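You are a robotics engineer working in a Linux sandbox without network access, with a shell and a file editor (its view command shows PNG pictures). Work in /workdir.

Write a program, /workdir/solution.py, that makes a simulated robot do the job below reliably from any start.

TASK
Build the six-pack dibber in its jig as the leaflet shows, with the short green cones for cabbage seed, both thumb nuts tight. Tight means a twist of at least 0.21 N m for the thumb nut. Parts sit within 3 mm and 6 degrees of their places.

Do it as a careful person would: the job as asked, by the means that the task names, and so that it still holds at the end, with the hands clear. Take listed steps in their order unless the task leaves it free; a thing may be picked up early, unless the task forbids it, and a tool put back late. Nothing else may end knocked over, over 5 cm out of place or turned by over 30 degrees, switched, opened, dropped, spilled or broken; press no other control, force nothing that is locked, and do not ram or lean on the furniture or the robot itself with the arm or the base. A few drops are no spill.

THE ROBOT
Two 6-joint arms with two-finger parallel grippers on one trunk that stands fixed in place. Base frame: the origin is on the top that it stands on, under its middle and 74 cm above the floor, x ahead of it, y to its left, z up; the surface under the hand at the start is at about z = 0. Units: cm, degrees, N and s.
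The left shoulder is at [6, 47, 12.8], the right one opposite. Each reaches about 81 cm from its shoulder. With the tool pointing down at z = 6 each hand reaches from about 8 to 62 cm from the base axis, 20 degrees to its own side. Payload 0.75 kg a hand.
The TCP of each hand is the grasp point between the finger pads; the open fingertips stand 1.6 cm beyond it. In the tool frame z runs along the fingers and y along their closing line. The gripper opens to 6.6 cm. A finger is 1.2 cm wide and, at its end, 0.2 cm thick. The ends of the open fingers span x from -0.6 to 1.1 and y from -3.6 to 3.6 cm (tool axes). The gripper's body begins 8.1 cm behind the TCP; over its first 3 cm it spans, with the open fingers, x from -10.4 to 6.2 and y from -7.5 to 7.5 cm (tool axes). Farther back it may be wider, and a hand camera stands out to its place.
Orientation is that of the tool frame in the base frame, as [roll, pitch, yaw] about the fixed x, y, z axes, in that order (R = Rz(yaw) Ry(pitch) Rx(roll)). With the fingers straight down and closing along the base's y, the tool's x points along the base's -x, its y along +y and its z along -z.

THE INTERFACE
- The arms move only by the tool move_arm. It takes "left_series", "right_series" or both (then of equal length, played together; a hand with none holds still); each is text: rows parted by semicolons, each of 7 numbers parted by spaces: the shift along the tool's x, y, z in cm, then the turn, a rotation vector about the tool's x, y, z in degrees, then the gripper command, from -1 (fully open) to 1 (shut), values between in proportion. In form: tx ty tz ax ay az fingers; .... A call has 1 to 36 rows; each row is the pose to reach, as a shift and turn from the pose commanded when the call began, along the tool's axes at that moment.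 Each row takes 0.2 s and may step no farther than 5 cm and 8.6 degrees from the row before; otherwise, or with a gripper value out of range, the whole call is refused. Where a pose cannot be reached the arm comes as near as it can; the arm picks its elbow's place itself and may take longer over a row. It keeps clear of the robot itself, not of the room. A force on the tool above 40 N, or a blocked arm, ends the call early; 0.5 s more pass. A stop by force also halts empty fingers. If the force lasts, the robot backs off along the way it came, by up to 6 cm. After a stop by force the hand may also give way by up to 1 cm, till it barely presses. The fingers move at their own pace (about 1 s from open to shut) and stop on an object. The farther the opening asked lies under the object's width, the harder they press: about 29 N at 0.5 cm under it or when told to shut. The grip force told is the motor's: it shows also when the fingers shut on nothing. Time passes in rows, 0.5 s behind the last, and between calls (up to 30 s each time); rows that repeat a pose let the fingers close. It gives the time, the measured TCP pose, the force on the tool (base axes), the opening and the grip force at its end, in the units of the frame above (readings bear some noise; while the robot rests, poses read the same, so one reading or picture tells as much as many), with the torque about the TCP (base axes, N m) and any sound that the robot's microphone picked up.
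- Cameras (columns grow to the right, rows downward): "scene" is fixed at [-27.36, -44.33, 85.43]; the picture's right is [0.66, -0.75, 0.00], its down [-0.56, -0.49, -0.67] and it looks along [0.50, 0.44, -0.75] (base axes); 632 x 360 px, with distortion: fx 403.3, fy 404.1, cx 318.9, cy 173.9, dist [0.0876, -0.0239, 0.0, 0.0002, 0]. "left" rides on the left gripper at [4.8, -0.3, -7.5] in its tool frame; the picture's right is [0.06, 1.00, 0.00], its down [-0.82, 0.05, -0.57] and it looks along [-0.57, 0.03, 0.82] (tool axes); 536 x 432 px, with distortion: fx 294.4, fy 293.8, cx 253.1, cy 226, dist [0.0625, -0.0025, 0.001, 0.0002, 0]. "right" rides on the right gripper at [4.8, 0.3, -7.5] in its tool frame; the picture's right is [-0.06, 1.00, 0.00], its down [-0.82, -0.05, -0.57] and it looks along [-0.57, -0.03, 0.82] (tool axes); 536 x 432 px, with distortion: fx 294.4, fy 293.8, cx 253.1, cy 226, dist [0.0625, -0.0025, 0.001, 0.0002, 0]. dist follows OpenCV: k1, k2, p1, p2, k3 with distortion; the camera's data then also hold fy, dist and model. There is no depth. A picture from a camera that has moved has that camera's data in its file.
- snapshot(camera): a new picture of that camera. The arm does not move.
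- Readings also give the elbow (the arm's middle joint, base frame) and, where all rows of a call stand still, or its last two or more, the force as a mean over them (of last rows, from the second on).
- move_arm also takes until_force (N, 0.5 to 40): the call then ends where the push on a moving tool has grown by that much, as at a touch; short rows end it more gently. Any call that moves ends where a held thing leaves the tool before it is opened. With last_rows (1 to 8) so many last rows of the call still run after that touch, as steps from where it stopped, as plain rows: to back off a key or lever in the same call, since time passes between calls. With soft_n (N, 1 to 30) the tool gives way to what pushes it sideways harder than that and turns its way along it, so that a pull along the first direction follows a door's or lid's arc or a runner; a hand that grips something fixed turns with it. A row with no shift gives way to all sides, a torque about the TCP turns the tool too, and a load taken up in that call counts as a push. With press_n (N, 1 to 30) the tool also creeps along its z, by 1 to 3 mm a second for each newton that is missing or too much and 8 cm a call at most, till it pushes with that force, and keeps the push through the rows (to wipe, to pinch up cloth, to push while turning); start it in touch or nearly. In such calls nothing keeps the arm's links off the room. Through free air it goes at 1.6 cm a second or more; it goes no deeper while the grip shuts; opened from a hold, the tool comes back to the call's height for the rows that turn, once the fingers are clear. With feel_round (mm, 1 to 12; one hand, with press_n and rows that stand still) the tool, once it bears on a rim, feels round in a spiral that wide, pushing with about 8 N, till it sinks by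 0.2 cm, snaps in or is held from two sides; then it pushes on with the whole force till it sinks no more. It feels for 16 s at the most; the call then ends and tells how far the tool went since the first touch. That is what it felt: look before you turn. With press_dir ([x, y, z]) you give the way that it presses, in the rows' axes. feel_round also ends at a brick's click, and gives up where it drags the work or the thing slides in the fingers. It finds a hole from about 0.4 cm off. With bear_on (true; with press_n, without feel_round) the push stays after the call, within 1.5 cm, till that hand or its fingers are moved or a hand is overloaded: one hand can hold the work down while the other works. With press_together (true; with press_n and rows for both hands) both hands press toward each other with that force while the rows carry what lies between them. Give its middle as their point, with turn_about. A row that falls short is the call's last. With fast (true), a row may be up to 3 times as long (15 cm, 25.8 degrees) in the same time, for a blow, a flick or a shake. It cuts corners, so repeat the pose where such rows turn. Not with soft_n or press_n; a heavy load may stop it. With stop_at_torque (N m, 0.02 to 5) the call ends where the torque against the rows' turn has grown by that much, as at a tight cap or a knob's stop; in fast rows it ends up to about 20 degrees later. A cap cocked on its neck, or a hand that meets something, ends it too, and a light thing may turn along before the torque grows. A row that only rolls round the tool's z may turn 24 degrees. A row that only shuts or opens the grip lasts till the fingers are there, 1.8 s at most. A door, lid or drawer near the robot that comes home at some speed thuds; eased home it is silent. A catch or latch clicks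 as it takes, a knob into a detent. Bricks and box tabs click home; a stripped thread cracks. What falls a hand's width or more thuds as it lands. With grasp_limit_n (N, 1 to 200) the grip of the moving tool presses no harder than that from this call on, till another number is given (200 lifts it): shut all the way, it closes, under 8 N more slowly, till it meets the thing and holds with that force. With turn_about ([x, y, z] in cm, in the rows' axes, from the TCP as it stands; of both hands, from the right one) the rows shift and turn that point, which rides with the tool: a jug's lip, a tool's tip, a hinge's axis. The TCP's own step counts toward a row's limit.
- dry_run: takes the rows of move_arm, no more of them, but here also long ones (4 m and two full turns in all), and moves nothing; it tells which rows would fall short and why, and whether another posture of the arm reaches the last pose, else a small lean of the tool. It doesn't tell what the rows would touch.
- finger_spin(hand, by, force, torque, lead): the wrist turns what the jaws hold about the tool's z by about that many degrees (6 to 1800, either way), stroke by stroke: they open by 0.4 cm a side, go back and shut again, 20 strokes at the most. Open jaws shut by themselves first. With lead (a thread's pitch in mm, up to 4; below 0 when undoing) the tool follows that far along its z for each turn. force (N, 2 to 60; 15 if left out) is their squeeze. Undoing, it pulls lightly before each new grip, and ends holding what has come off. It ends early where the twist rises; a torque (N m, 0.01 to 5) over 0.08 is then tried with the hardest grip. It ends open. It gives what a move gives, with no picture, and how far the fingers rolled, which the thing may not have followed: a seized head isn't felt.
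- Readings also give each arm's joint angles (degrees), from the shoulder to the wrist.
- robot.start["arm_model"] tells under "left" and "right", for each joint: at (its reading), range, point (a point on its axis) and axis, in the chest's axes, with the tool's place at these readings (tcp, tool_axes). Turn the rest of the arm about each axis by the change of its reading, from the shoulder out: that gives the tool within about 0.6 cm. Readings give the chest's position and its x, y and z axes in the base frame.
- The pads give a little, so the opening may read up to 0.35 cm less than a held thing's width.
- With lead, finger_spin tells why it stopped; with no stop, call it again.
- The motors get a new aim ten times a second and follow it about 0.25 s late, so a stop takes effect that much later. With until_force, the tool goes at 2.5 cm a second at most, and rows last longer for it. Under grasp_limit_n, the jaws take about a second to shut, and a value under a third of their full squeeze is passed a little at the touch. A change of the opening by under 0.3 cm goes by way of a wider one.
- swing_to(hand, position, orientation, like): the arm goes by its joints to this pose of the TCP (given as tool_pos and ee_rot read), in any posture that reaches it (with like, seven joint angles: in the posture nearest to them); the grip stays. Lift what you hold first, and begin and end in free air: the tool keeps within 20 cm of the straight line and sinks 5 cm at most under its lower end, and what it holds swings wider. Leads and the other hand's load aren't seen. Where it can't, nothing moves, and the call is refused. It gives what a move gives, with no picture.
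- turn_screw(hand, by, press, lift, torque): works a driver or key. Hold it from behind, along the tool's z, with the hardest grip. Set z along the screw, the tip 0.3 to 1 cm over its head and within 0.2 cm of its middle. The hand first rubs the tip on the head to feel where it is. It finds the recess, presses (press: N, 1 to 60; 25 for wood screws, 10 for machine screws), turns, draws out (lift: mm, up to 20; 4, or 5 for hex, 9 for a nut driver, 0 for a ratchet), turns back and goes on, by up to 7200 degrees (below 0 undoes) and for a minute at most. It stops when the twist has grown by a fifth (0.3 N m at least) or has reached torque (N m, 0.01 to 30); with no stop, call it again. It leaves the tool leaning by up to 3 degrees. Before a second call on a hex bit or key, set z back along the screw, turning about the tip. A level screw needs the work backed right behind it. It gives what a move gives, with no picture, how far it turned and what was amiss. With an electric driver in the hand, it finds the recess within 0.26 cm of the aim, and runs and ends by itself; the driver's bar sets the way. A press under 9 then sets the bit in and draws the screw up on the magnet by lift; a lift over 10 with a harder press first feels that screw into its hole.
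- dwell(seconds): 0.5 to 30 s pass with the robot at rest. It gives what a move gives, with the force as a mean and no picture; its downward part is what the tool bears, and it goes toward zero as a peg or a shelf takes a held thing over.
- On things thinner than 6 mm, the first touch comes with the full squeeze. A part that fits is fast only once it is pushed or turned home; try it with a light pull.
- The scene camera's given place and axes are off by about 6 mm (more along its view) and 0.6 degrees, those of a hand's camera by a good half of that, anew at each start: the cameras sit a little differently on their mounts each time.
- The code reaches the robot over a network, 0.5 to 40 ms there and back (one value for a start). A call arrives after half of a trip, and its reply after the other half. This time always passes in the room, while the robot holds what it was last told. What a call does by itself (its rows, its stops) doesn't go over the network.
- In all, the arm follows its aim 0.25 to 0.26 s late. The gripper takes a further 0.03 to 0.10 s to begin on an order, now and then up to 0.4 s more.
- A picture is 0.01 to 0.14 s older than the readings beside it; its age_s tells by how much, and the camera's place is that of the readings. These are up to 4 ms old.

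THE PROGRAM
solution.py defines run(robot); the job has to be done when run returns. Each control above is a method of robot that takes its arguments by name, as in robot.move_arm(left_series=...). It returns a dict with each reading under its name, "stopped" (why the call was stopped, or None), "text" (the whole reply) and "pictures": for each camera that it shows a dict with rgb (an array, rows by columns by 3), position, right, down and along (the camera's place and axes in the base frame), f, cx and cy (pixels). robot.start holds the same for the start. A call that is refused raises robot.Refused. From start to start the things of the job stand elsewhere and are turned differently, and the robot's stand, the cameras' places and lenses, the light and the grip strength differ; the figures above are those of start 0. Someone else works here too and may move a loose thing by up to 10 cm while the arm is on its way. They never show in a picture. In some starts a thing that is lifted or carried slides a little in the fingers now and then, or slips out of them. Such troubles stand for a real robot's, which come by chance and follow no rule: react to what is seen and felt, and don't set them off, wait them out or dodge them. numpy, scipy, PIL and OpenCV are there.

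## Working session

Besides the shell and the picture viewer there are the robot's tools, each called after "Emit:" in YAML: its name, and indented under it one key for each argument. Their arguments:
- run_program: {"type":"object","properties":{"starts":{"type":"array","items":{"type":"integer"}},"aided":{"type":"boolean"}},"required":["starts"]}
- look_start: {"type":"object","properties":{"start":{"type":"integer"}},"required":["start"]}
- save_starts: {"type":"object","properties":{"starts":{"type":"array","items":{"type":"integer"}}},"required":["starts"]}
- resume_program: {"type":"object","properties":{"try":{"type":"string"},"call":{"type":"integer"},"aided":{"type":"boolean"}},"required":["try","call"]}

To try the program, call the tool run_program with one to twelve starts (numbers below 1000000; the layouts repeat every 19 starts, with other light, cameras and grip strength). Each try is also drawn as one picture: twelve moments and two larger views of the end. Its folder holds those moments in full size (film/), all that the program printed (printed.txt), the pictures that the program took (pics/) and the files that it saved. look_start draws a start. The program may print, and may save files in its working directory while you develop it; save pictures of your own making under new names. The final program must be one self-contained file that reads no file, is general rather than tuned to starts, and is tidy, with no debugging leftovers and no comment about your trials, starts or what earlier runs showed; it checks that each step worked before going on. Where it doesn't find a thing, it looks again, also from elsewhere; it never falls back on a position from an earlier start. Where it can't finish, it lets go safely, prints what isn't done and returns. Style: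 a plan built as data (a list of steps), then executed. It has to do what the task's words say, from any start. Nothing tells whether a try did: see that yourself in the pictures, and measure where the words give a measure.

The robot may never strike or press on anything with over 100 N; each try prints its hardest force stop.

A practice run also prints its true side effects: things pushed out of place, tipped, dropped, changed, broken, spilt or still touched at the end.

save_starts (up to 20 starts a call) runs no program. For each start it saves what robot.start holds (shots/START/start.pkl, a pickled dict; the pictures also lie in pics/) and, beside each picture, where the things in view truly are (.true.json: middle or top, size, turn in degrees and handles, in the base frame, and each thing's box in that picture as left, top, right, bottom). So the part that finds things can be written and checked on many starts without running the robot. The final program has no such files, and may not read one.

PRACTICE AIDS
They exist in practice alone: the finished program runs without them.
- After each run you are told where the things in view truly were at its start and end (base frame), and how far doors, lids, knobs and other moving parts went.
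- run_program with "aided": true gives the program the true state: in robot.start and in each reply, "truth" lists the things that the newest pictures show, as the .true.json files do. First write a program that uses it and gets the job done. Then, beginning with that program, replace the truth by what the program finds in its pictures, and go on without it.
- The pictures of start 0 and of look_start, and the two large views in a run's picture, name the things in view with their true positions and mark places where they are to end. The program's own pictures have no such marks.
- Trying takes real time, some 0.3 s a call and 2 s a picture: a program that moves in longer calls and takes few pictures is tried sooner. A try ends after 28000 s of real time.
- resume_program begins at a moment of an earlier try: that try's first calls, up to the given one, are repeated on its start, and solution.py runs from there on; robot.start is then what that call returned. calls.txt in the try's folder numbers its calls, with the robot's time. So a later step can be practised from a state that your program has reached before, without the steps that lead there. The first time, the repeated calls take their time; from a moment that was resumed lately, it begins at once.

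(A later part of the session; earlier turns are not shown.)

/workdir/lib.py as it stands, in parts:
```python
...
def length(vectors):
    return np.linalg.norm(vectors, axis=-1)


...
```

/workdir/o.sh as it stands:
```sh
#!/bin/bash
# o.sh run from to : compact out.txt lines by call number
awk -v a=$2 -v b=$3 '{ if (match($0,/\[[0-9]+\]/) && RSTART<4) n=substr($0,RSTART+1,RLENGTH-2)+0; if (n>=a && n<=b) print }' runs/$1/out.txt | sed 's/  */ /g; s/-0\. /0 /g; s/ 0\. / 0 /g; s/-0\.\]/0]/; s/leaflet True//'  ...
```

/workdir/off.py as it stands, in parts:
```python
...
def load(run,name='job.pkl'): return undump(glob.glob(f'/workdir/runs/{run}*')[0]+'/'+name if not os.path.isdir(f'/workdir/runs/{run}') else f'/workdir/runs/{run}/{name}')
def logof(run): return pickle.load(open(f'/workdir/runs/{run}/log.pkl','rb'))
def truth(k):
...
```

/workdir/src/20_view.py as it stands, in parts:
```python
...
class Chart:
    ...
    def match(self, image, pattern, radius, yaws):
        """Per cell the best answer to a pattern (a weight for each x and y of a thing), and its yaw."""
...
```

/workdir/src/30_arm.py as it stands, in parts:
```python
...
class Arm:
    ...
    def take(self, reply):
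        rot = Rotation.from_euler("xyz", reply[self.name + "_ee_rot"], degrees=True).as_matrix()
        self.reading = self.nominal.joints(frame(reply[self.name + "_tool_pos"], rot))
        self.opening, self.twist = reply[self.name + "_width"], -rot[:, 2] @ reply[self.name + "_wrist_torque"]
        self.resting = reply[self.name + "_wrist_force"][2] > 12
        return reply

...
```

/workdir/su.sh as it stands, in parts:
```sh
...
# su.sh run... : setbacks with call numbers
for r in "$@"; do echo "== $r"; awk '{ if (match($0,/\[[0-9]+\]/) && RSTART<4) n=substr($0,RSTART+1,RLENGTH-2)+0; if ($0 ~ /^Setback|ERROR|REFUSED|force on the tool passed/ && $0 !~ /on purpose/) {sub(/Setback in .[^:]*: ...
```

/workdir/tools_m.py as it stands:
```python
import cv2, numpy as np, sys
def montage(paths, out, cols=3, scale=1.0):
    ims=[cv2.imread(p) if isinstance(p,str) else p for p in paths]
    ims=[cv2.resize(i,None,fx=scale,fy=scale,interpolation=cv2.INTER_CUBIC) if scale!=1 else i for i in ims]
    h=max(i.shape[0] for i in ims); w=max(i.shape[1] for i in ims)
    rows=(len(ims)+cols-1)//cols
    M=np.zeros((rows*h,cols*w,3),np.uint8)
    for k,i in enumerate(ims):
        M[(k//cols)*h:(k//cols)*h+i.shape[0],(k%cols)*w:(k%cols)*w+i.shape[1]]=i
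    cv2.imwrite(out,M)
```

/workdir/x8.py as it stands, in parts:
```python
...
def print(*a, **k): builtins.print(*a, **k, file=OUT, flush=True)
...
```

```bash
cd /workdir; ./o.sh 029_start65 318 366; cat t63.py; python3 t63.py 029_start65 "thumb nut" 325 366;  python3 t63.py 029_start65 "thumb nut" 588 610; cat sh.py
```

```text
[318] thumb nut [ 32.68 -26.59 0.82] 0 right tilt 0 cost 0.0 seat 0 
 [321] plate 1.00 150 [-0.19 0 0 0. 0 0.2 ]
 before 0.83 [0.03 0.04 0 0. 0 0. ]
 before 0.91 [0 0.01 0 0. 0 0. ]
 held 0.94 [-0.01 0.04 0 0 0 0 ]
 held 0.95 [ 0 0. 0 0 0 0]
 held 0.87 [ 0 0.01 0 0. 0 0 ]
 [338] down -0.3 lag 0.43
 placed 0.77 [-0.01 -0.15 -0.3 0.33 0.58 0 ]
[343] thumb nut [ 8.79 -19.7 0.86] 0 right tilt -13 cost 2.1 seat 1 
 [346] plate 1.00 179 [ 0.12 -0.14 0 0. 0 -0.02]
 before 0.81 [0.07 0.06 0 0. 0 0. ]
 before 0.88 [0.01 0.02 0 0. 0 0. ]
 held 0.9 [ 0.12 0.04 0 0 0 0 ]
 held 0.95 [0 0 0 0. 0 0]
 held 0.89 [-0.01 0 0 0 0 0 ]
 [361] down -0.3 lag 0.45
 placed 0.88 [-0.28 -0.34 0.1 0.3 -0.43 0 ]
[365] thumb nut [25.67 -7.2 15.25] 0 right tilt 0 cost 315.0 seat 0 
 before 0.76 [ 0.12 0.04 0 0 0. 0 ]
 before 0.78 [ 0.01 -0.02 0 0 0. 0 ]
# t63 run name a b : truth of the thing nearest to the tool, per call
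from off import *
L=logof(sys.argv[1]); name=sys.argv[2]; b,S=load(sys.argv[1]); print('jig',b.jig[:2,3])
for i in range(int(sys.argv[3]),int(sys.argv[4])):
    n,k,o=L[i-1]
    if n!='move_arm': continue
    h='left' if 'left_series' in k else 'right'; T=o.get('truth') or []; a=b.arms[h=='right']; a.take(o)
    t=min([t for t in T if name in t['name']] or [dict(centre=[0,0,0],tilt=0)],key=lambda t:length(t['centre']-a.pose[:3,3]))
    print(i,h[0],len(k[h+'_series'].split(';')),a.pose[:3,3].round(1),int(lean(a.pose@frame(rot=POINTING_DOWN))),np.round(o[h+'_wrist_force']).astype(int),o[h+'_width'],t['centre'],t.get('tilt'),[(t['centre'][2],t.get('tilt')) for t in T if t['name']=='dibber plate' and (t.get('tilt') or t['centre'][2]!=9.7)],(o.get('stopped') or '')[18:50])
jig [25.53  0.16]
325 r 7 [ 33.  -26.5   4.5] 0 [0 2 4] 4.21 [32.0, -26.8, 0.9] 0 [] 
327 r 5 [ 33.  -26.5   2.2] 0 [1 2 3] 4.21 [32.0, -26.8, 0.9] 0 [] 
328 r 2 [ 33.  -26.5   2.1] 0 [1 1 7] 3.02 [32.0, -26.7, 0.9] 0 [] 
330 r 6 [ 33.  -26.6   5.1] 0 [ 1  0 -7] 3.02 [31.9, -26.8, 3.9] 0 [] 
332 r 19 [ 31.1 -15.2  15.1] 0 [-6 -7 -3] 3.02 [30.8, -15.8, 13.8] 0 [] 
333 r 19 [24.7 -8.7 19.5] 0 [ 6 10  4] 3.02 [24.5, -8.5, 18.2] 0 [] 
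334 r 5 [25.4 -7.5 17.8] 0 [-4 -8 -3] 3.02 [25.2, -7.3, 16.5] 1 [] 
336 r 3 [25.3 -7.5 17.8] 0 [-1 -1  1] 3.02 [25.0, -7.3, 16.4] 0 [] 
337 r 3 [25.3 -7.5 17.6] 0 [-1 -2  1] 3.02 [25.0, -7.3, 16.3] 0 [] 
338 r 5 [25.3 -7.4 17. ] 0 [ 2  6 13] 3.02 [25.1, -7.3, 15.7] 1 [] 
339 r 26 [25.8 -7.1 17. ] 0 [ 0 -2  6] 3.02 [25.1, -7.6, 15.7] 2 [] 
340 r 25 [25.6 -7.6 16.8] 0 [4 6 0] 3.02 [25.1, -7.4, 15.5] 0 [] 
341 r 2 [25.6 -7.6 16.8] 0 [ 0 -1 -1] 4.23 [25.1, -7.4, 15.5] 0 [] 
342 r 8 [25.6 -7.6 21.7] 0 [ 0  1 -4] 4.23 [25.1, -7.4, 15.5] 0 [] 
344 r 20 [24.9 -3.1 21.2] 9 [ -5 -13  -7] 6.61 [25.1, -7.4, 15.5] 0 [] 
345 r 20 [23.1  1.  20.4] 17 [-2 -6 -1] 6.61 [25.1, -7.4, 15.5] 0 [] 
347 r 20 [  7.7 -20.7   9.2] 13 [0 8 0] 4.21 [8.1, -19.7, 0.9] 0 [] 
349 r 7 [  8.3 -19.9   4.5] 12 [0 1 4] 4.21 [8.1, -19.7, 0.9] 0 [] 
351 r 5 [  8.8 -19.5   2.4] 12 [-1  1  4] 4.21 [8.1, -19.7, 0.9] 0 [] 
352 r 2 [  8.8 -19.5   2.3] 13 [ 0 -1  6] 2.99 [8.2, -19.7, 0.9] 0 [] 
354 r 6 [  8.9 -19.5   5.4] 13 [ 0  0 -6] 2.99 [8.3, -19.7, 3.9] 0 [] 
356 r 17 [25.   6.3 21. ] 13 [-4 -8 -3] 2.99 [24.7, 6.0, 19.6] 0 [] 
357 r 6 [25.5  7.4 17.5] 12 [ -7 -16  -5] 2.99 [25.2, 7.1, 16.0] 1 [] 
359 r 3 [25.6  7.7 18.1] 13 [ -8 -16  -5] 2.99 [25.3, 7.4, 16.6] 0 [] 
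360 r 3 [25.6  7.6 17.8] 12 [2 5 4] 2.99 [25.2, 7.3, 16.3] 1 [] 
361 r 5 [25.6  7.7 17.2] 13 [ 7 17  8] 2.99 [25.3, 7.4, 15.7] 0 [] 
362 r 14 [25.9  7.5 17.2] 13 [-2 -9  1] 2.99 [25.3, 7.3, 15.7] 1 [] 
363 r 2 [25.9  7.5 17. ] 13 [ 5 12  5] 4.21 [25.4, 7.2, 15.7] 6 [] 
364 r 8 [25.4  5.9 21.9] 14 [ 6 16  4] 4.21 [25.4, 7.2, 15.7] 6 [] 
jig [25.53  0.16]
588 r 1 [25.8 -7.4 16. ] 0 [ 6 11  2] 3.07 [24.9, -7.4, 14.7] 0 [] 
589 r 1 [25.8 -7.4 16. ] 0 [ 5 10  2] 3.07 [24.9, -7.4, 14.7] 0 [] 
590 r 2 [25.8 -7.4 16. ] 0 [-1 -1 -2] 4.58 [24.9, -7.4, 14.7] 0 [] 
591 r 8 [25.8 -7.5 20.8] 0 [ 0  1 -5] 4.58 [24.9, -7.4, 14.7] 0 [] 
592 r 17 [ 30.5 -46.8  32.1] 5 [6 0 4] 4.58 [24.9, -7.4, 14.7] 0 [] 
593 l 18 [25.4  8.  23.9] 0 [-5 10 -4] 4.52 [25.4, 7.2, 15.7] 6 [] 
595 l 7 [25.6  7.7 19.4] 0 [1 0 4] 4.52 [25.4, 7.2, 15.7] 6 [] 
596 l 3 [25.7  7.7 19.3] 0 [ 0 -1  4] 4.52 [25.4, 7.2, 15.7] 6 [] 
598 l 5 [25.9  7.7 16.8] 0 [-2  2  3] 4.52 [25.4, 7.2, 15.7] 6 [] 
599 l 2 [25.9  7.7 16.8] 0 [-2  4  1] 3.02 [25.4, 7.2, 15.7] 6 [] 
600 l 26 [25.9  7.2 16.9] 0 [0 0 1] 3.02 [25.4, 7.2, 15.8] 6 [] 
601 l 25 [25.7  7.7 16.8] 0 [  6 -12   2] 3.02 [25.4, 7.2, 15.7] 6 [] 
602 l 2 [25.7  7.7 16.8] 0 [-1  2 -2] 4.52 [24.9, -7.4, 14.7] 0 [] 
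603 l 4 [25.7  7.8 18.3] 0 [ 0 -1 -5] 4.52 [24.9, -7.4, 14.7] 0 [] 
604 l 26 [25.9  7.2 18.4] 0 [-5  8 -3] 4.52 [24.9, -7.4, 14.7] 0 [] 
605 l 25 [25.9  7.6 18.4] 0 [ 4 -7  1] 4.52 [24.9, -7.4, 14.7] 0 [] 
606 l 4 [25.9  7.7 16.9] 0 [ 0 -3  4] 4.52 [24.9, -7.4, 14.7] 0 [] 
607 l 2 [25.9  7.7 16.8] 0 [0 2 2] 0.0 [24.9, -7.4, 14.7] 0 [] 
608 l 2 [25.9  7.7 16.7] 0 [ 2 -4  3] 4.55 [24.9, -7.4, 14.7] 0 [] 
609 l 8 [25.9  7.9 21.6] 0 [ 0  1 -5] 4.55 [24.9, -7.4, 14.7] 0 [] 
# sh.py run:call[:tag] ...  -> montage of logged fits (first shot at/after that call)
from off import *
ims=[]; cache={}
crop=int(os.environ.get('CROP',150)); scale=float(os.environ.get('SCALE',2))
for a in sys.argv[1:]:
    r,c,*t=a.split(':'); 
    if r not in cache: cache[r]=load(r)
    b,S=cache[r]
    s=[s for s in S if s[0]!='review' and s[6]>=int(c) and (not t or s[0]==t[0])][0]
    tag,v,k,pose,share,guess,n=s
    im=draw(v,KINDS[k].contours if k>=0 else PLATE_CONTOURS,pose,scale=scale,crop=crop); cv2.putText(im,'%s %d %s %.2f'%(r[-7:],n,tag,share),(4,14),0,.45,(0,255,255),1); ims.append(im)
n=int(os.environ.get('COLS',4)); ims+=[0*ims[0]]*(-len(ims)%n)
cv2.imwrite('v.png',np.vstack([np.hstack(ims[i:i+n]) for i in range(0,len(ims),n)]))
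```

```bash
cd /workdir; cat > t66.py <<'E'
# nut starts: true offset at touch down, z after release, placed fit
from off import *
import re
for r in sorted(sum([glob.glob('runs/%s_start*'%a) for a in sys.argv[1:]],[])):
    L=pickle.load(open(r+'/log.pkl','rb')); txt=open(r+'/out.txt').read().split('\n'); cur=None
    for j,l in enumerate(txt):
        m=re.match(r'\[(\d+)\] (\w+ ?\w*) \[.*\] \d+ (\w+) tilt (\S+)',l)
        if m: cur=m
        m=re.match(r'  \[(\d+)\] down -0.3 lag (\S+)',l)
        if m and cur and 'nut' in cur[2]:
            i=int(m[1]); h=cur[3]; 
            def nut(i):
                o=L[i-1][2]; T=[t for t in o.get('truth') or [] if 'nut' in t['name']]
                return min(T,key=lambda t:length(np.array(t['centre'])-p)) if T else dict(centre=[0,0,0])
            p=np.array(L[i-1][2][h+'_tool_pos']); t0=nut(i); k=i+1; rows=0
            while L[k-1][2].get(h+'_width',9)<3.5: rows+=len(L[k-1][1][h+'_series'].split(';')); k+=1
            t1=nut(k+1); T=[t for n,kk,o in L for t in (o.get('truth') or []) if 'nut' in t['name'] and 14.5<t['centre'][2]<15.4 and length(np.array(t['centre'])[:2]-t0['centre'][:2])<1]
            fin=np.mean([t['centre'] for t in T],0) if T else np.zeros(3)
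            print(r[5:8],r[-2:],i,h[0],cur[4],'lag',m[2],'off',(t0['centre']-fin)[:2].round(1),t0['centre'][2],'rows',rows,'after',(t1['centre']-fin)[:2].round(1),t1['centre'][2],t1.get('tilt'),re.sub(' +',' ',txt[j+1])[:32])
E
python3 t66.py 025 029
```

```text
025 26 483 r 0 lag 0.18 off [0.1 0.1] 15.5 rows 51 after [0.1 0.1] 15.4 0  placed 0.84 [ 0.05 0.01 -0.13 0
025 26 514 r -13 lag 0.44 off [0.2 0.2] 15.7 rows 26 after [-0.1  0.1] 15.5 0  placed 0.88 [-0.01 0.05 -0.04 -
025 28 452 r 0 lag 0.21 off [0.2 0.1] 15.5 rows 53 after [0.2 0.1] 15.4 0  placed 0.75 [-0.02 -0.06 -0.22 
025 28 476 r -20 lag 0.48 off [ 0.  -0.2] 15.7 rows 14 after [-0.2 -0.1] 15.5 0  placed 0.86 [-0.11 0.09 -0.01 -
025 30 404 r 0 lag 0.27 off [0.2 0.1] 15.5 rows 53 after [0.2 0.1] 15.4 0  placed 0.85 [-0.08 -0.02 -0.22 
025 30 428 l -13 lag 0.23 off [0.1 0.1] 15.5 rows 12 after [0.1 0.1] 15.5 0  placed 0.83 [-0.01 -0.02 -0.06 
025 31 1313 r 0 lag 0.43 off [0.4 0.2] 15.7 rows 53 after [0.2 0.1] 15.5 0  placed 0.8 [ 0.06 0.05 -0.34 0.
025 31 1341 l -13 lag 0.23 off [-0.1  0.1] 15.5 rows 23 after [ 0. -0.] 15.5 0  placed 0.79 [-0.12 0.03 -0.02 0
025 36 560 r -13 lag 0.31 off [0.1 0. ] 15.5 rows 19 after [0.1 0. ] 15.5 0  placed 0.89 [-0.01 0.1 -0.01 -0
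025 36 587 l 13 lag 0.23 off [-0.1 -0.1] 15.5 rows 53 after [ 0.  -0.1] 15.4 0  placed 0.7 [-0.04 -0.01 0.05 0.
025 37 513 l 0 lag 0.31 off [0. 0.] 15.5 rows 53 after [0.1 0. ] 15.4 0  placed 0.89 [ 0.02 0.03 -0.2 0.
025 37 539 r -13 lag 0.26 off [0.1 0. ] 15.5 rows 21 after [0.1 0. ] 15.5 0  placed 0.84 [-0.08 0.02 -0.03 -
025 39 433 r 0 lag 0.27 off [-0.  -0.1] 15.5 rows 51 after [-0.  -0.1] 15.4 0  placed 0.85 [ 0.03 -0.02 0.01 0
025 39 459 l 0 lag 0.22 off [-0.2 -0.1] 15.5 rows 53 after [-0.1 -0. ] 15.4 0  placed 0.74 [ 0.13 -0.11 -0.24 
025 40 489 r 0 lag 0.41 off [0.4 0.3] 15.7 rows 51 after [0.2 0.1] 15.5 0  placed 0.76 [ 0.05 -0.03 -0.15 
025 40 550 r 0 lag 0.28 off [0.  0.1] 15.5 rows 53 after [0.  0.1] 15.4 0  placed 0.74 [-0.06 -0.04 -0.21 
025 42 454 r 0 lag 0.23 off [0. 0.] 15.5 rows 53 after [ 0.  -0.1] 15.4 0  placed 0.7 [-0.18 0.07 -0.45 0.
025 42 579 r -20 lag 0.30 off [-0.1  0. ] 15.5 rows 14 after [-0.2  0. ] 15.5 0  placed 0.93 [ 0. 0.1 -0. -0.63 
025 43 526 r 0 lag 0.49 off [-0.  -0.2] 15.7 rows 53 after [0.1 0. ] 15.4 0  placed 0.86 [ 0.01 -0.07 -0.19 
025 43 551 l -13 lag 0.25 off [0. 0.] 15.5 rows 23 after [-0.2  0. ] 15.5 0  placed 0.85 [ 0.01 0.14 -0.11 0
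029 56 402 l 0 lag 0.26 off [-0.2 -0. ] 15.5 rows 53 after [-0.1 -0. ] 15.4 0  placed 0.89 [ 0.17 -0.06 -0.22 
029 56 429 r -13 lag 0.46 off [-0.  -0.2] 15.7 rows 23 after [0.2 0.1] 15.5 0  placed 0.88 [-0. -0.07 -0.05 -0
029 57 328 l 0 lag 0.26 off [-0.  -0.1] 15.5 rows 53 after [-0.1 -0.1] 15.4 0  placed 0.88 [-0.09 -0.01 -0.07 
029 57 353 r 13 lag 0.19 off [0.1 0. ] 15.5 rows 51 after [ 0.1 -0.1] 15.4 0  placed 0.71 [-0.06 -0. -0.17 -0
029 58 337 r 0 lag 0.42 off [0.3 0.2] 15.7 rows 51 after [0.1 0.1] 15.4 0  placed 0.77 [-0.03 -0.03 -0.15 
029 58 359 l 0 lag 0.28 off [0.  0.1] 15.5 rows 53 after [0. 0.] 15.4 0  placed 0.82 [-0.02 0.07 -0.27 0
029 59 399 r 0 lag 0.22 off [ 0.2 -0.1] 15.5 rows 51 after [0.2 0.1] 15.4 0  placed 0.78 [ 0.05 0.03 -0.17 0
029 59 426 r 0 lag 0.23 off [0.  0.1] 15.5 rows 53 after [-0.1  0.2] 15.4 0  placed 0.78 [-0. 0.15 -0.21 0.2
029 61 317 r 0 lag 0.16 off [ 0.1 -0.1] 15.5 rows 53 after [ 0.1 -0.1] 15.4 0  placed 0.84 [-0.05 0.06 -0.1 0.
029 61 360 l -13 lag 0.21 off [-0.1 -0.1] 15.5 rows 23 after [ 0. -0.] 15.5 0  placed 0.85 [ 0.08 -0.09 0.04 0
029 62 327 r 0 lag 0.26 off [0.2 0.1] 15.5 rows 53 after [0.2 0.1] 15.4 0  placed 0.84 [ 0.03 -0.05 -0.02 
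029 62 350 l -13 lag 0.29 off [-0.1  0.1] 15.5 rows 23 after [-0.1  0.1] 15.5 0  placed 0.92 [-0.05 0.04 -0.11 0
029 63 312 r 0 lag 0.20 off [0.1 0.1] 15.5 rows 53 after [0.1 0.1] 15.4 0  placed 0.84 [ 0.01 -0.08 -0.19 
029 63 334 l 13 lag 0.25 off [0.  0.1] 15.5 rows 53 after [ 0. -0.] 15.4 0  placed 0.81 [-0.08 0.03 -0.16 0
029 64 320 r 0 lag 0.37 off [0.3 0.2] 15.7 rows 51 after [0.1 0. ] 15.5 0  placed 0.75 [-0.03 -0.03 -0.16 
029 64 350 r -13 lag 0.29 off [0.  0.1] 15.5 rows 28 after [0.  0.1] 15.5 0  placed 0.89 [ 0.01 -0.04 -0.08 
029 65 338 r 0 lag 0.43 off [0.1 0.1] 15.7 rows 51 after [0.1 0. ] 15.5 0  placed 0.77 [-0.01 -0.15 -0.3 0
029 65 361 r -13 lag 0.45 off [25.3  7.4] 15.7 rows 14 after [25.4  7.2] 15.7 6  placed 0.88 [-0.28 -0.34 0.1 0.
029 66 330 r 0 lag 0.44 off [-0.1 -0.3] 15.7 rows 53 after [ 0.  -0.1] 15.4 0  placed 0.84 [-0.05 0.07 -0.31 0
029 66 358 r -20 lag 0.28 off [-0.2 -0.1] 15.5 rows 14 after [-0.2 -0.1] 15.5 0  placed 0.84 [ 0. -0.08 -0.1 -0.
029 67 338 r 0 lag 0.32 off [-0.  -0.1] 15.5 rows 53 after [ 0.1 -0.1] 15.4 0  placed 0.83 [ 0.06 0.08 -0.07 0
029 67 368 r 0 lag 0.48 off [-0.3  0. ] 15.7 rows 51 after [-0.2 -0.1] 15.5 0  placed 0.68 [-0.12 0.22 -0.17 0
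```

```bash
cd /workdir; ./o.sh 029_start60 60 240 | head -90; python3 t63.py 029_start60 "short cone" 150 226
```

```text
 [69] calibrated 20 0.13
 [69] parts  block [13.13 22.23] [('short ', 4.3, 8.4, 1.9, 0), ('short ', 25.4, -5.5, 1.9, 0), ('short ', -1.2, 16.2, 2.0, 0), ('short ', 3.1, 21.7, 2.0, 0), ('short ', 25.0, 16.1, 1.9, 0), ('short '
[69] short cone [ 3.09 21.71 1.98] 0 left tilt 0 cost 0.0 seat 0 
 before 0.9 [-0.03 0 0 0. 0 0 ]
 before 0.92 [-0.03 -0.01 0 0. 0 0 ]
 held 0.76 [ 0.05 -0.11 0 0 0 0 ]
 held 0.86 [ 0 0.01 0 0 0 0 ]
 held 0.92 [-0.02 -0.01 0 0 0 0 ]
 [88] down 2.1 lag 0.03
 [89] down 0.4 lag 0.16
 placed 1.0 [-0.01 0.01 -0.13 -0.14 -0.03 0 ]
[92] short cone [25.4 -5.49 1.94] 0 right tilt -5 cost 0.0 seat 5 
 before 1.0 [-0.03 -0.01 0 0. 0 0. ]
 before 0.97 [0.03 0.01 0 0. 0 0. ]
 held 0.92 [-0.1 0.14 0 0. 0 0 ]
 held 1.0 [ 0.03 0.01 0 0. 0 0 ]
 held 0.89 [-0.02 0.01 0 0 0 0. ]
 [107] down 2.1 lag 0.09
 [108] down 0.4 lag 0.11
 placed 1.0 [ 0.07 -0.07 -0.08 0.32 -0.11 0 ]
[111] short cone [-1.17 16.15 2.01] 0 left tilt -10 cost 0.1 seat 4 
 before 0.88 [-0.02 -0.08 0 0. 0 0 ]
 before 0.18 [-0.35 0.35 0 0. 0 0 ]
 [116] the short cone is not where it was
 placed 0.05 [-0.02 -0.04 0.25 -0.01 0.01 0 ]
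 [129] parts  block [13.13 22.23] [('short ', 4.3, 8.4, 1.9, 0), ('short ', 25.0, 16.1, 1.9, 0), ('short ', 5.9, 33.3, 2.0, 0), ('keeper', 36.6, -36.8, 0.6, 0), ('spacer', 1.6, -13.2, 2.0, 0), ('space
Setback in 'set the six short green cones in the plate': the short cone is not where it was
[129] short cone [24.99 16.08 1.91] 0 left tilt -10 cost 0.1 seat 4 
 before 0.98 [0.05 0.04 0 0. 0 0. ]
 before 0.97 [-0.02 -0.04 0 0. 0 0. ]
 held 0.91 [ 0.05 -0.05 0 0 0 0. ]
 held 0.98 [-0.01 -0.01 0 0 0 0 ]
 held 1.0 [0 0 0 0. 0 0]
 [143] down 2.1 lag 0.13
 [144] down 0.4 lag 0.08
 placed 1.0 [-0.06 -0.06 -0.18 0.08 -0.09 0 ]
[147] short cone [4.3 8.43 1.95] 0 left tilt -20 cost 0.5 seat 1 
 before 0.95 [-0.02 -0.01 0 0. 0 0. ]
 before 0.98 [ 0.04 -0.02 0 0. 0 0. ]
 held 1.0 [ 0.03 -0.06 0 0 0. 0 ]
 held 1.0 [0 0.02 0 0. 0 0 ]
 held 1.0 [-0.01 0 0. 0 0 0 ]
 [164] down 2.1 lag 0.13
 [165] down 0.4 lag 0.30
 placed 0.97 [-0.11 -0.06 -0.12 0.05 -0.28 0 ]
[168] short cone [ 5.92 33.31 2. ] 0 left tilt 45 cost 3.7 seat 3 
 before 0.86 [ 0.03 -0.01 0 0. 0 0. ]
 before 0.96 [-0.02 -0.01 0 0. 0 0. ]
 held 0.45 [-0.16 0.11 0 0. 0 0 ]
 slid 1.0 [-0.6 -0.01 -0.45 0.28 12.42 -0.02]
 held 1.0 [0 0 0 0 0 0.]
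 held 1.0 [ 0.21 0 0 0. 0 0. ]
 slid 1.0 [ 0.14 -0.07 0.6 0.12 5.63 0 ]
 [184] down 2.1 lag 0.81
 [185] the short cone does not go down into its place
 [201] parts  block [13.13 22.23] [('keeper', 36.6, -36.8, 0.6, 0), ('spacer', 1.6, -13.2, 2.0, 0), ('spacer', -7.2, -8.5, 2.0, 0), ('handle', 13.2, -32.5, 1.0, 0), ('thumb ', 25.0, -19.5, 0.8, 0), ('
Setback in 'set the six short green cones in the plate': the short cone does not go down into its place
[201] short cone [-0.34 27.02 0.79] 77 left tilt -55 cost 6.5 seat 3 
 before 0.97 [-0.14 0 0.12 -0.31 0.6 0 ]
 before 0.96 [-0.02 -0.02 0 0.05 -0.09 0 ]
 held 0.67 [ 0 -0.08 -0.06 0 0. 0 ]
 held 0.96 [0 -0.01 0.04 0 0 0 ]
 held 0.68 [ 0 0. 0.01 0 0 0 ]
 slid 0.96 [ 0.5 0.05 -0.26 -0.96 5.26 -0.08]
 [219] down 2.1 lag 0.20
 [220] down 0.4 lag 0.28
 placed 0.0 [0. 0 0. 0 0. 0.]
 [223] the short cone is not in its place
 placed 0.07 [-0.24 0.04 0.63 -0.14 -0.23 0 ]
 placed 0.96 [-0.13 -0.11 -0.14 0.31 -0.32 0 ]
 [238] parts  block [13.13 22.23] [('keeper', 36.6, -36.8, 0.6, 0), ('spacer', 1.6, -13.2, 2.0, 0), ('spacer', -7.2, -8.5, 2.0, 0), ('handle', 13.2, -32.5, 1.0, 0), ('thumb ', 25.0, -19.5, 0.8, 0), ('
Setback in 'set the six short green cones in the plate': the short cone is not in its place
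[238] short cone [ 7.41 34.82 0.76] 76 left tilt -75 cost inf seat 2 
Setback in 'set the six short green cones in the plate': no hand gets at the short cone
[238] short cone [ 7.41 34.82 0.76] 76 left tilt -75 cost inf seat 2 
Setback in 'set the six short green cones in the plate': no hand gets at the short cone
[238] short cone [ 7.41 34.82 0.76] 76 left tilt -75 cost inf seat 2 
Setback in 'set the six short green cones in the plate': no hand gets at the short cone
[238] short cone [ 7.41 34.82 0.76] 76 left tilt -75 cost inf seat 2 
Setback in 'set the six short green cones in the plate': no hand gets at the short cone
[238] short cone [ 7.41 34.82 0.76] 76 left tilt -75 cost inf seat 2 
Setback in 'set the six short green cones in the plate': no hand gets at the short cone
[238] short cone [ 7.41 34.82 0.76] 76 left tilt -75 cost inf seat 2 
Setback in 'set the six short green cones in the plate': no hand gets at the short cone
[238] short cone [ 7.41 34.82 0.76] 76 left tilt -75 cost inf seat 2 
Setback in 'set the six short green cones in the plate': no hand gets at the short cone
[238] short cone [ 7.41 34.82 0.76] 76 left tilt -75 cost inf seat 2 
Setback in 'set the six short green cones in the plate': no hand gets at the short cone
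[238] short cone [ 7.41 34.82 0.76] 76 left tilt -75 cost inf seat 2 
Setback in 'set the six short green cones in the plate': no hand gets at the short cone
jig [15.04 -4.94]
150 l 7 [3.9 9.3 6.8] 20 [-1 -3  4] 3.13 [4.3, 8.4, 2.0] 0 [] 
152 l 5 [4.3 8.5 4.5] 19 [0 2 2] 3.13 [4.3, 8.4, 2.0] 0 [] 
153 l 2 [4.3 8.5 4.5] 19 [0 4 2] 1.96 [4.3, 8.4, 2.0] 0 [] 
155 l 6 [4.2 8.5 7.5] 19 [ 0 -1 -7] 1.96 [4.3, 8.4, 4.9] 1 [] 
157 l 15 [16.9 -8.1 14.2] 20 [ 0 -2  4] 1.96 [16.9, -8.2, 11.7] 1 [] 
158 l 6 [17.1 -9.  11.3] 20 [-4 10 -1] 1.96 [17.2, -9.1, 8.8] 0 [] 
160 l 3 [17.2 -8.9 10.8] 19 [ 1 -9  2] 1.96 [17.2, -9.0, 8.3] 0 [] 
161 l 3 [17.3 -8.9 11.1] 19 [-1  2 -4] 1.96 [17.3, -9.0, 8.6] 0 [] 
162 l 3 [17.3 -8.9 11. ] 20 [  3 -15   1] 1.96 [17.3, -9.1, 8.5] 1 [] 
163 l 3 [17.1 -8.9 11.1] 19 [-1  4 -4] 1.96 [17.2, -9.0, 8.5] 0 [] 
164 l 7 [17.1 -9.1  9.5] 20 [0 0 4] 1.96 [17.1, -9.2, 7.0] 0 [] 
165 l 7 [17.2 -9.1  8. ] 20 [-1 -2  4] 1.96 [17.2, -9.2, 5.5] 0 [] 
166 l 2 [17.1 -9.   7.8] 19 [ 1 -4  3] 3.15 [17.1, -9.2, 4.7] 0 [] 
167 l 9 [17.1 -9.1 13.5] 19 [ 0 -2 -5] 3.15 [17.1, -9.2, 4.7] 0 [] 
169 l 31 [ 1.8 29.2  9.1] 45 [-1 -1  3] 3.15 [-0.3, 26.9, 0.8] 76 [] 
171 l 7 [ 4.1 31.5  5.9] 45 [-2 -4  1] 3.15 [6.0, 33.3, 2.0] 0 [] 
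173 l 5 [ 5.2 32.7  4.1] 44 [-1 -1  5] 3.15 [6.0, 33.3, 2.0] 0 [] 
174 l 2 [ 5.3 32.8  4.1] 45 [1 1 4] 1.94 [6.0, 33.3, 2.0] 1 [] 
176 l 6 [ 5.3 32.8  7. ] 45 [ 0  0 -6] 1.94 [6.0, 33.4, 4.9] 1 [] 
178 l 32 [13.5 -4.  14.1] 32 [  7 -21   2] 1.9 [13.2, -4.1, 11.9] 13 [] 
179 l 6 [13.7 -5.  11.8] 32 [ 1 -3  4] 1.9 [13.5, -5.0, 9.6] 13 [] 
181 l 4 [13.7 -4.9 10.5] 27 [  8 -20   1] 1.9 [13.7, -4.9, 8.3] 18 [] 
182 l 3 [13.6 -4.8 10.6] 27 [  6 -19   0] 1.9 [13.6, -4.9, 8.4] 18 [] 
183 l 3 [13.4 -4.9 10.6] 26 [  6 -18   0] 1.9 [13.4, -4.9, 8.5] 19 [] 
184 l 7 [13.4 -4.9  9.8] 27 [-1  4  7] 1.9 [13.4, -5.0, 7.6] 18 [] 
185 l 9 [12.2 -5.2  8.8] 27 [-2 -2 12] 1.94 [12.8, -5.2, 7.2] 47 [] 
186 l 11 [12.2 -5.1 16.8] 27 [-4 13 -6] 1.92 [12.9, -5.2, 15.2] 48 [] 
187 l 32 [ 5.2 32.9  7.1] 45 [-1 -1  4] 1.9 [5.2, 32.8, 5.4] 30 [] 
188 l 10 [ 5.3 32.8  4.2] 45 [ 0 -1  4] 1.9 [5.3, 32.7, 2.4] 30 [] 
189 l 2 [ 5.3 32.8  4.1] 45 [-2  0  4] 3.11 [7.5, 34.8, 0.8] 76 [] 
190 l 9 [ 5.4 32.9 10.1] 44 [ 0  0 -6] 3.11 [7.5, 34.8, 0.8] 76 [] 
191 l 19 [16.4 37.3 22. ] 19 [ 0 -1 -5] 6.6 [7.5, 34.8, 0.8] 76 [] 
193 l 21 [-8.3 27.1 23. ] 28 [ 5  4 -4] 6.6 [-0.3, 26.9, 0.8] 76 [] 
195 l 25 [15.8 57.7 26.2] 24 [5 2 5] 6.6 [7.5, 34.8, 0.8] 76 [] 
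196 l 24 [-0.2 42.1 24.4] 22 [-2 -1  4] 6.6 [7.5, 34.8, 0.8] 76 [] 
198 l 25 [-5.  38.6 23.5] 17 [ 4  1 -5] 6.6 [-0.3, 26.9, 0.8] 76 [] 
200 l 32 [14.7 42.5 20.6] 30 [4 0 2] 6.6 [7.5, 34.8, 0.8] 76 [] 
202 l 22 [14.5 31.1 17.6] 24 [-4  4 -2] 3.09 [7.5, 34.8, 0.8] 76 [] 
203 l 21 [-0.6 22.   8.3] 22 [ 0 -2  4] 3.09 [-0.3, 26.9, 0.8] 76 [] 
205 l 7 [-0.5 23.7  4.3] 23 [ 0 -2  3] 3.09 [-0.3, 26.9, 0.8] 76 [] 
207 l 5 [-0.5 24.6  2.1] 23 [ 0 -1  4] 3.09 [-0.3, 26.9, 0.8] 76 [] 
208 l 2 [-0.5 24.7  2. ] 23 [0 0 4] 1.94 [-0.3, 26.9, 0.8] 76 [] 
210 l 6 [-0.5 24.8  4.9] 23 [ 0  0 -6] 1.94 [-0.3, 27.0, 3.7] 76 [] 
212 l 19 [ 2.5  8.9 34.7] 34 [-4 11 -8] 1.94 [2.5, 10.1, 32.5] 38 [] 
213 l 18 [13.  -4.1 14.2] 55 [ 1 -2  3] 1.94 [12.3, -4.4, 11.7] 3 [] 
214 l 6 [13.4 -4.9 11.2] 55 [ 1 -2  4] 1.94 [12.8, -5.2, 8.7] 3 [] 
216 l 3 [14.2 -4.5 10.9] 60 [-4  8  1] 1.94 [13.3, -4.8, 8.5] 8 [] 
217 l 3 [14.3 -4.7 11.1] 60 [-4  6 -2] 1.94 [13.4, -5.0, 8.6] 8 [] 
218 l 3 [14.2 -4.6 11. ] 60 [ 4 -8 -3] 1.94 [13.3, -5.0, 8.6] 8 [] 
219 l 7 [14.3 -4.6  9.6] 60 [0 1 2] 1.94 [13.4, -5.0, 7.1] 8 [] 
220 l 7 [14.  -4.7  8. ] 60 [ 1 -3  3] 1.94 [13.1, -5.0, 5.5] 8 [] 
221 l 2 [14.2 -4.6  7.8] 59 [ 2 -2  2] 3.13 [13.1, -5.2, 4.7] 0 [] 
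222 l 9 [14.1 -4.6 13.5] 60 [ 0 -2 -6] 3.13 [13.1, -5.2, 4.7] 0 [] 
224 l 2 [14.2 -4.6 13.5] 60 [ 0 -1 -5] 3.13 [13.1, -5.2, 4.7] 0 [] 
225 l 9 [14.2 -4.6 19.3] 60 [ 1 -2 -4] 3.13 [13.1, -5.2, 4.7] 0 [] 
```

```bash
cd /workdir; SCALE=3 CROP=160 python3 sh.py 029_start60:175:held 029_start60:175:slid 029_start60:177:held 029_start60:180:slid 029_start60:209:held 029_start60:211:held 029_start60:215:held 029_start60:215:slid
```

```text
(no output)
```

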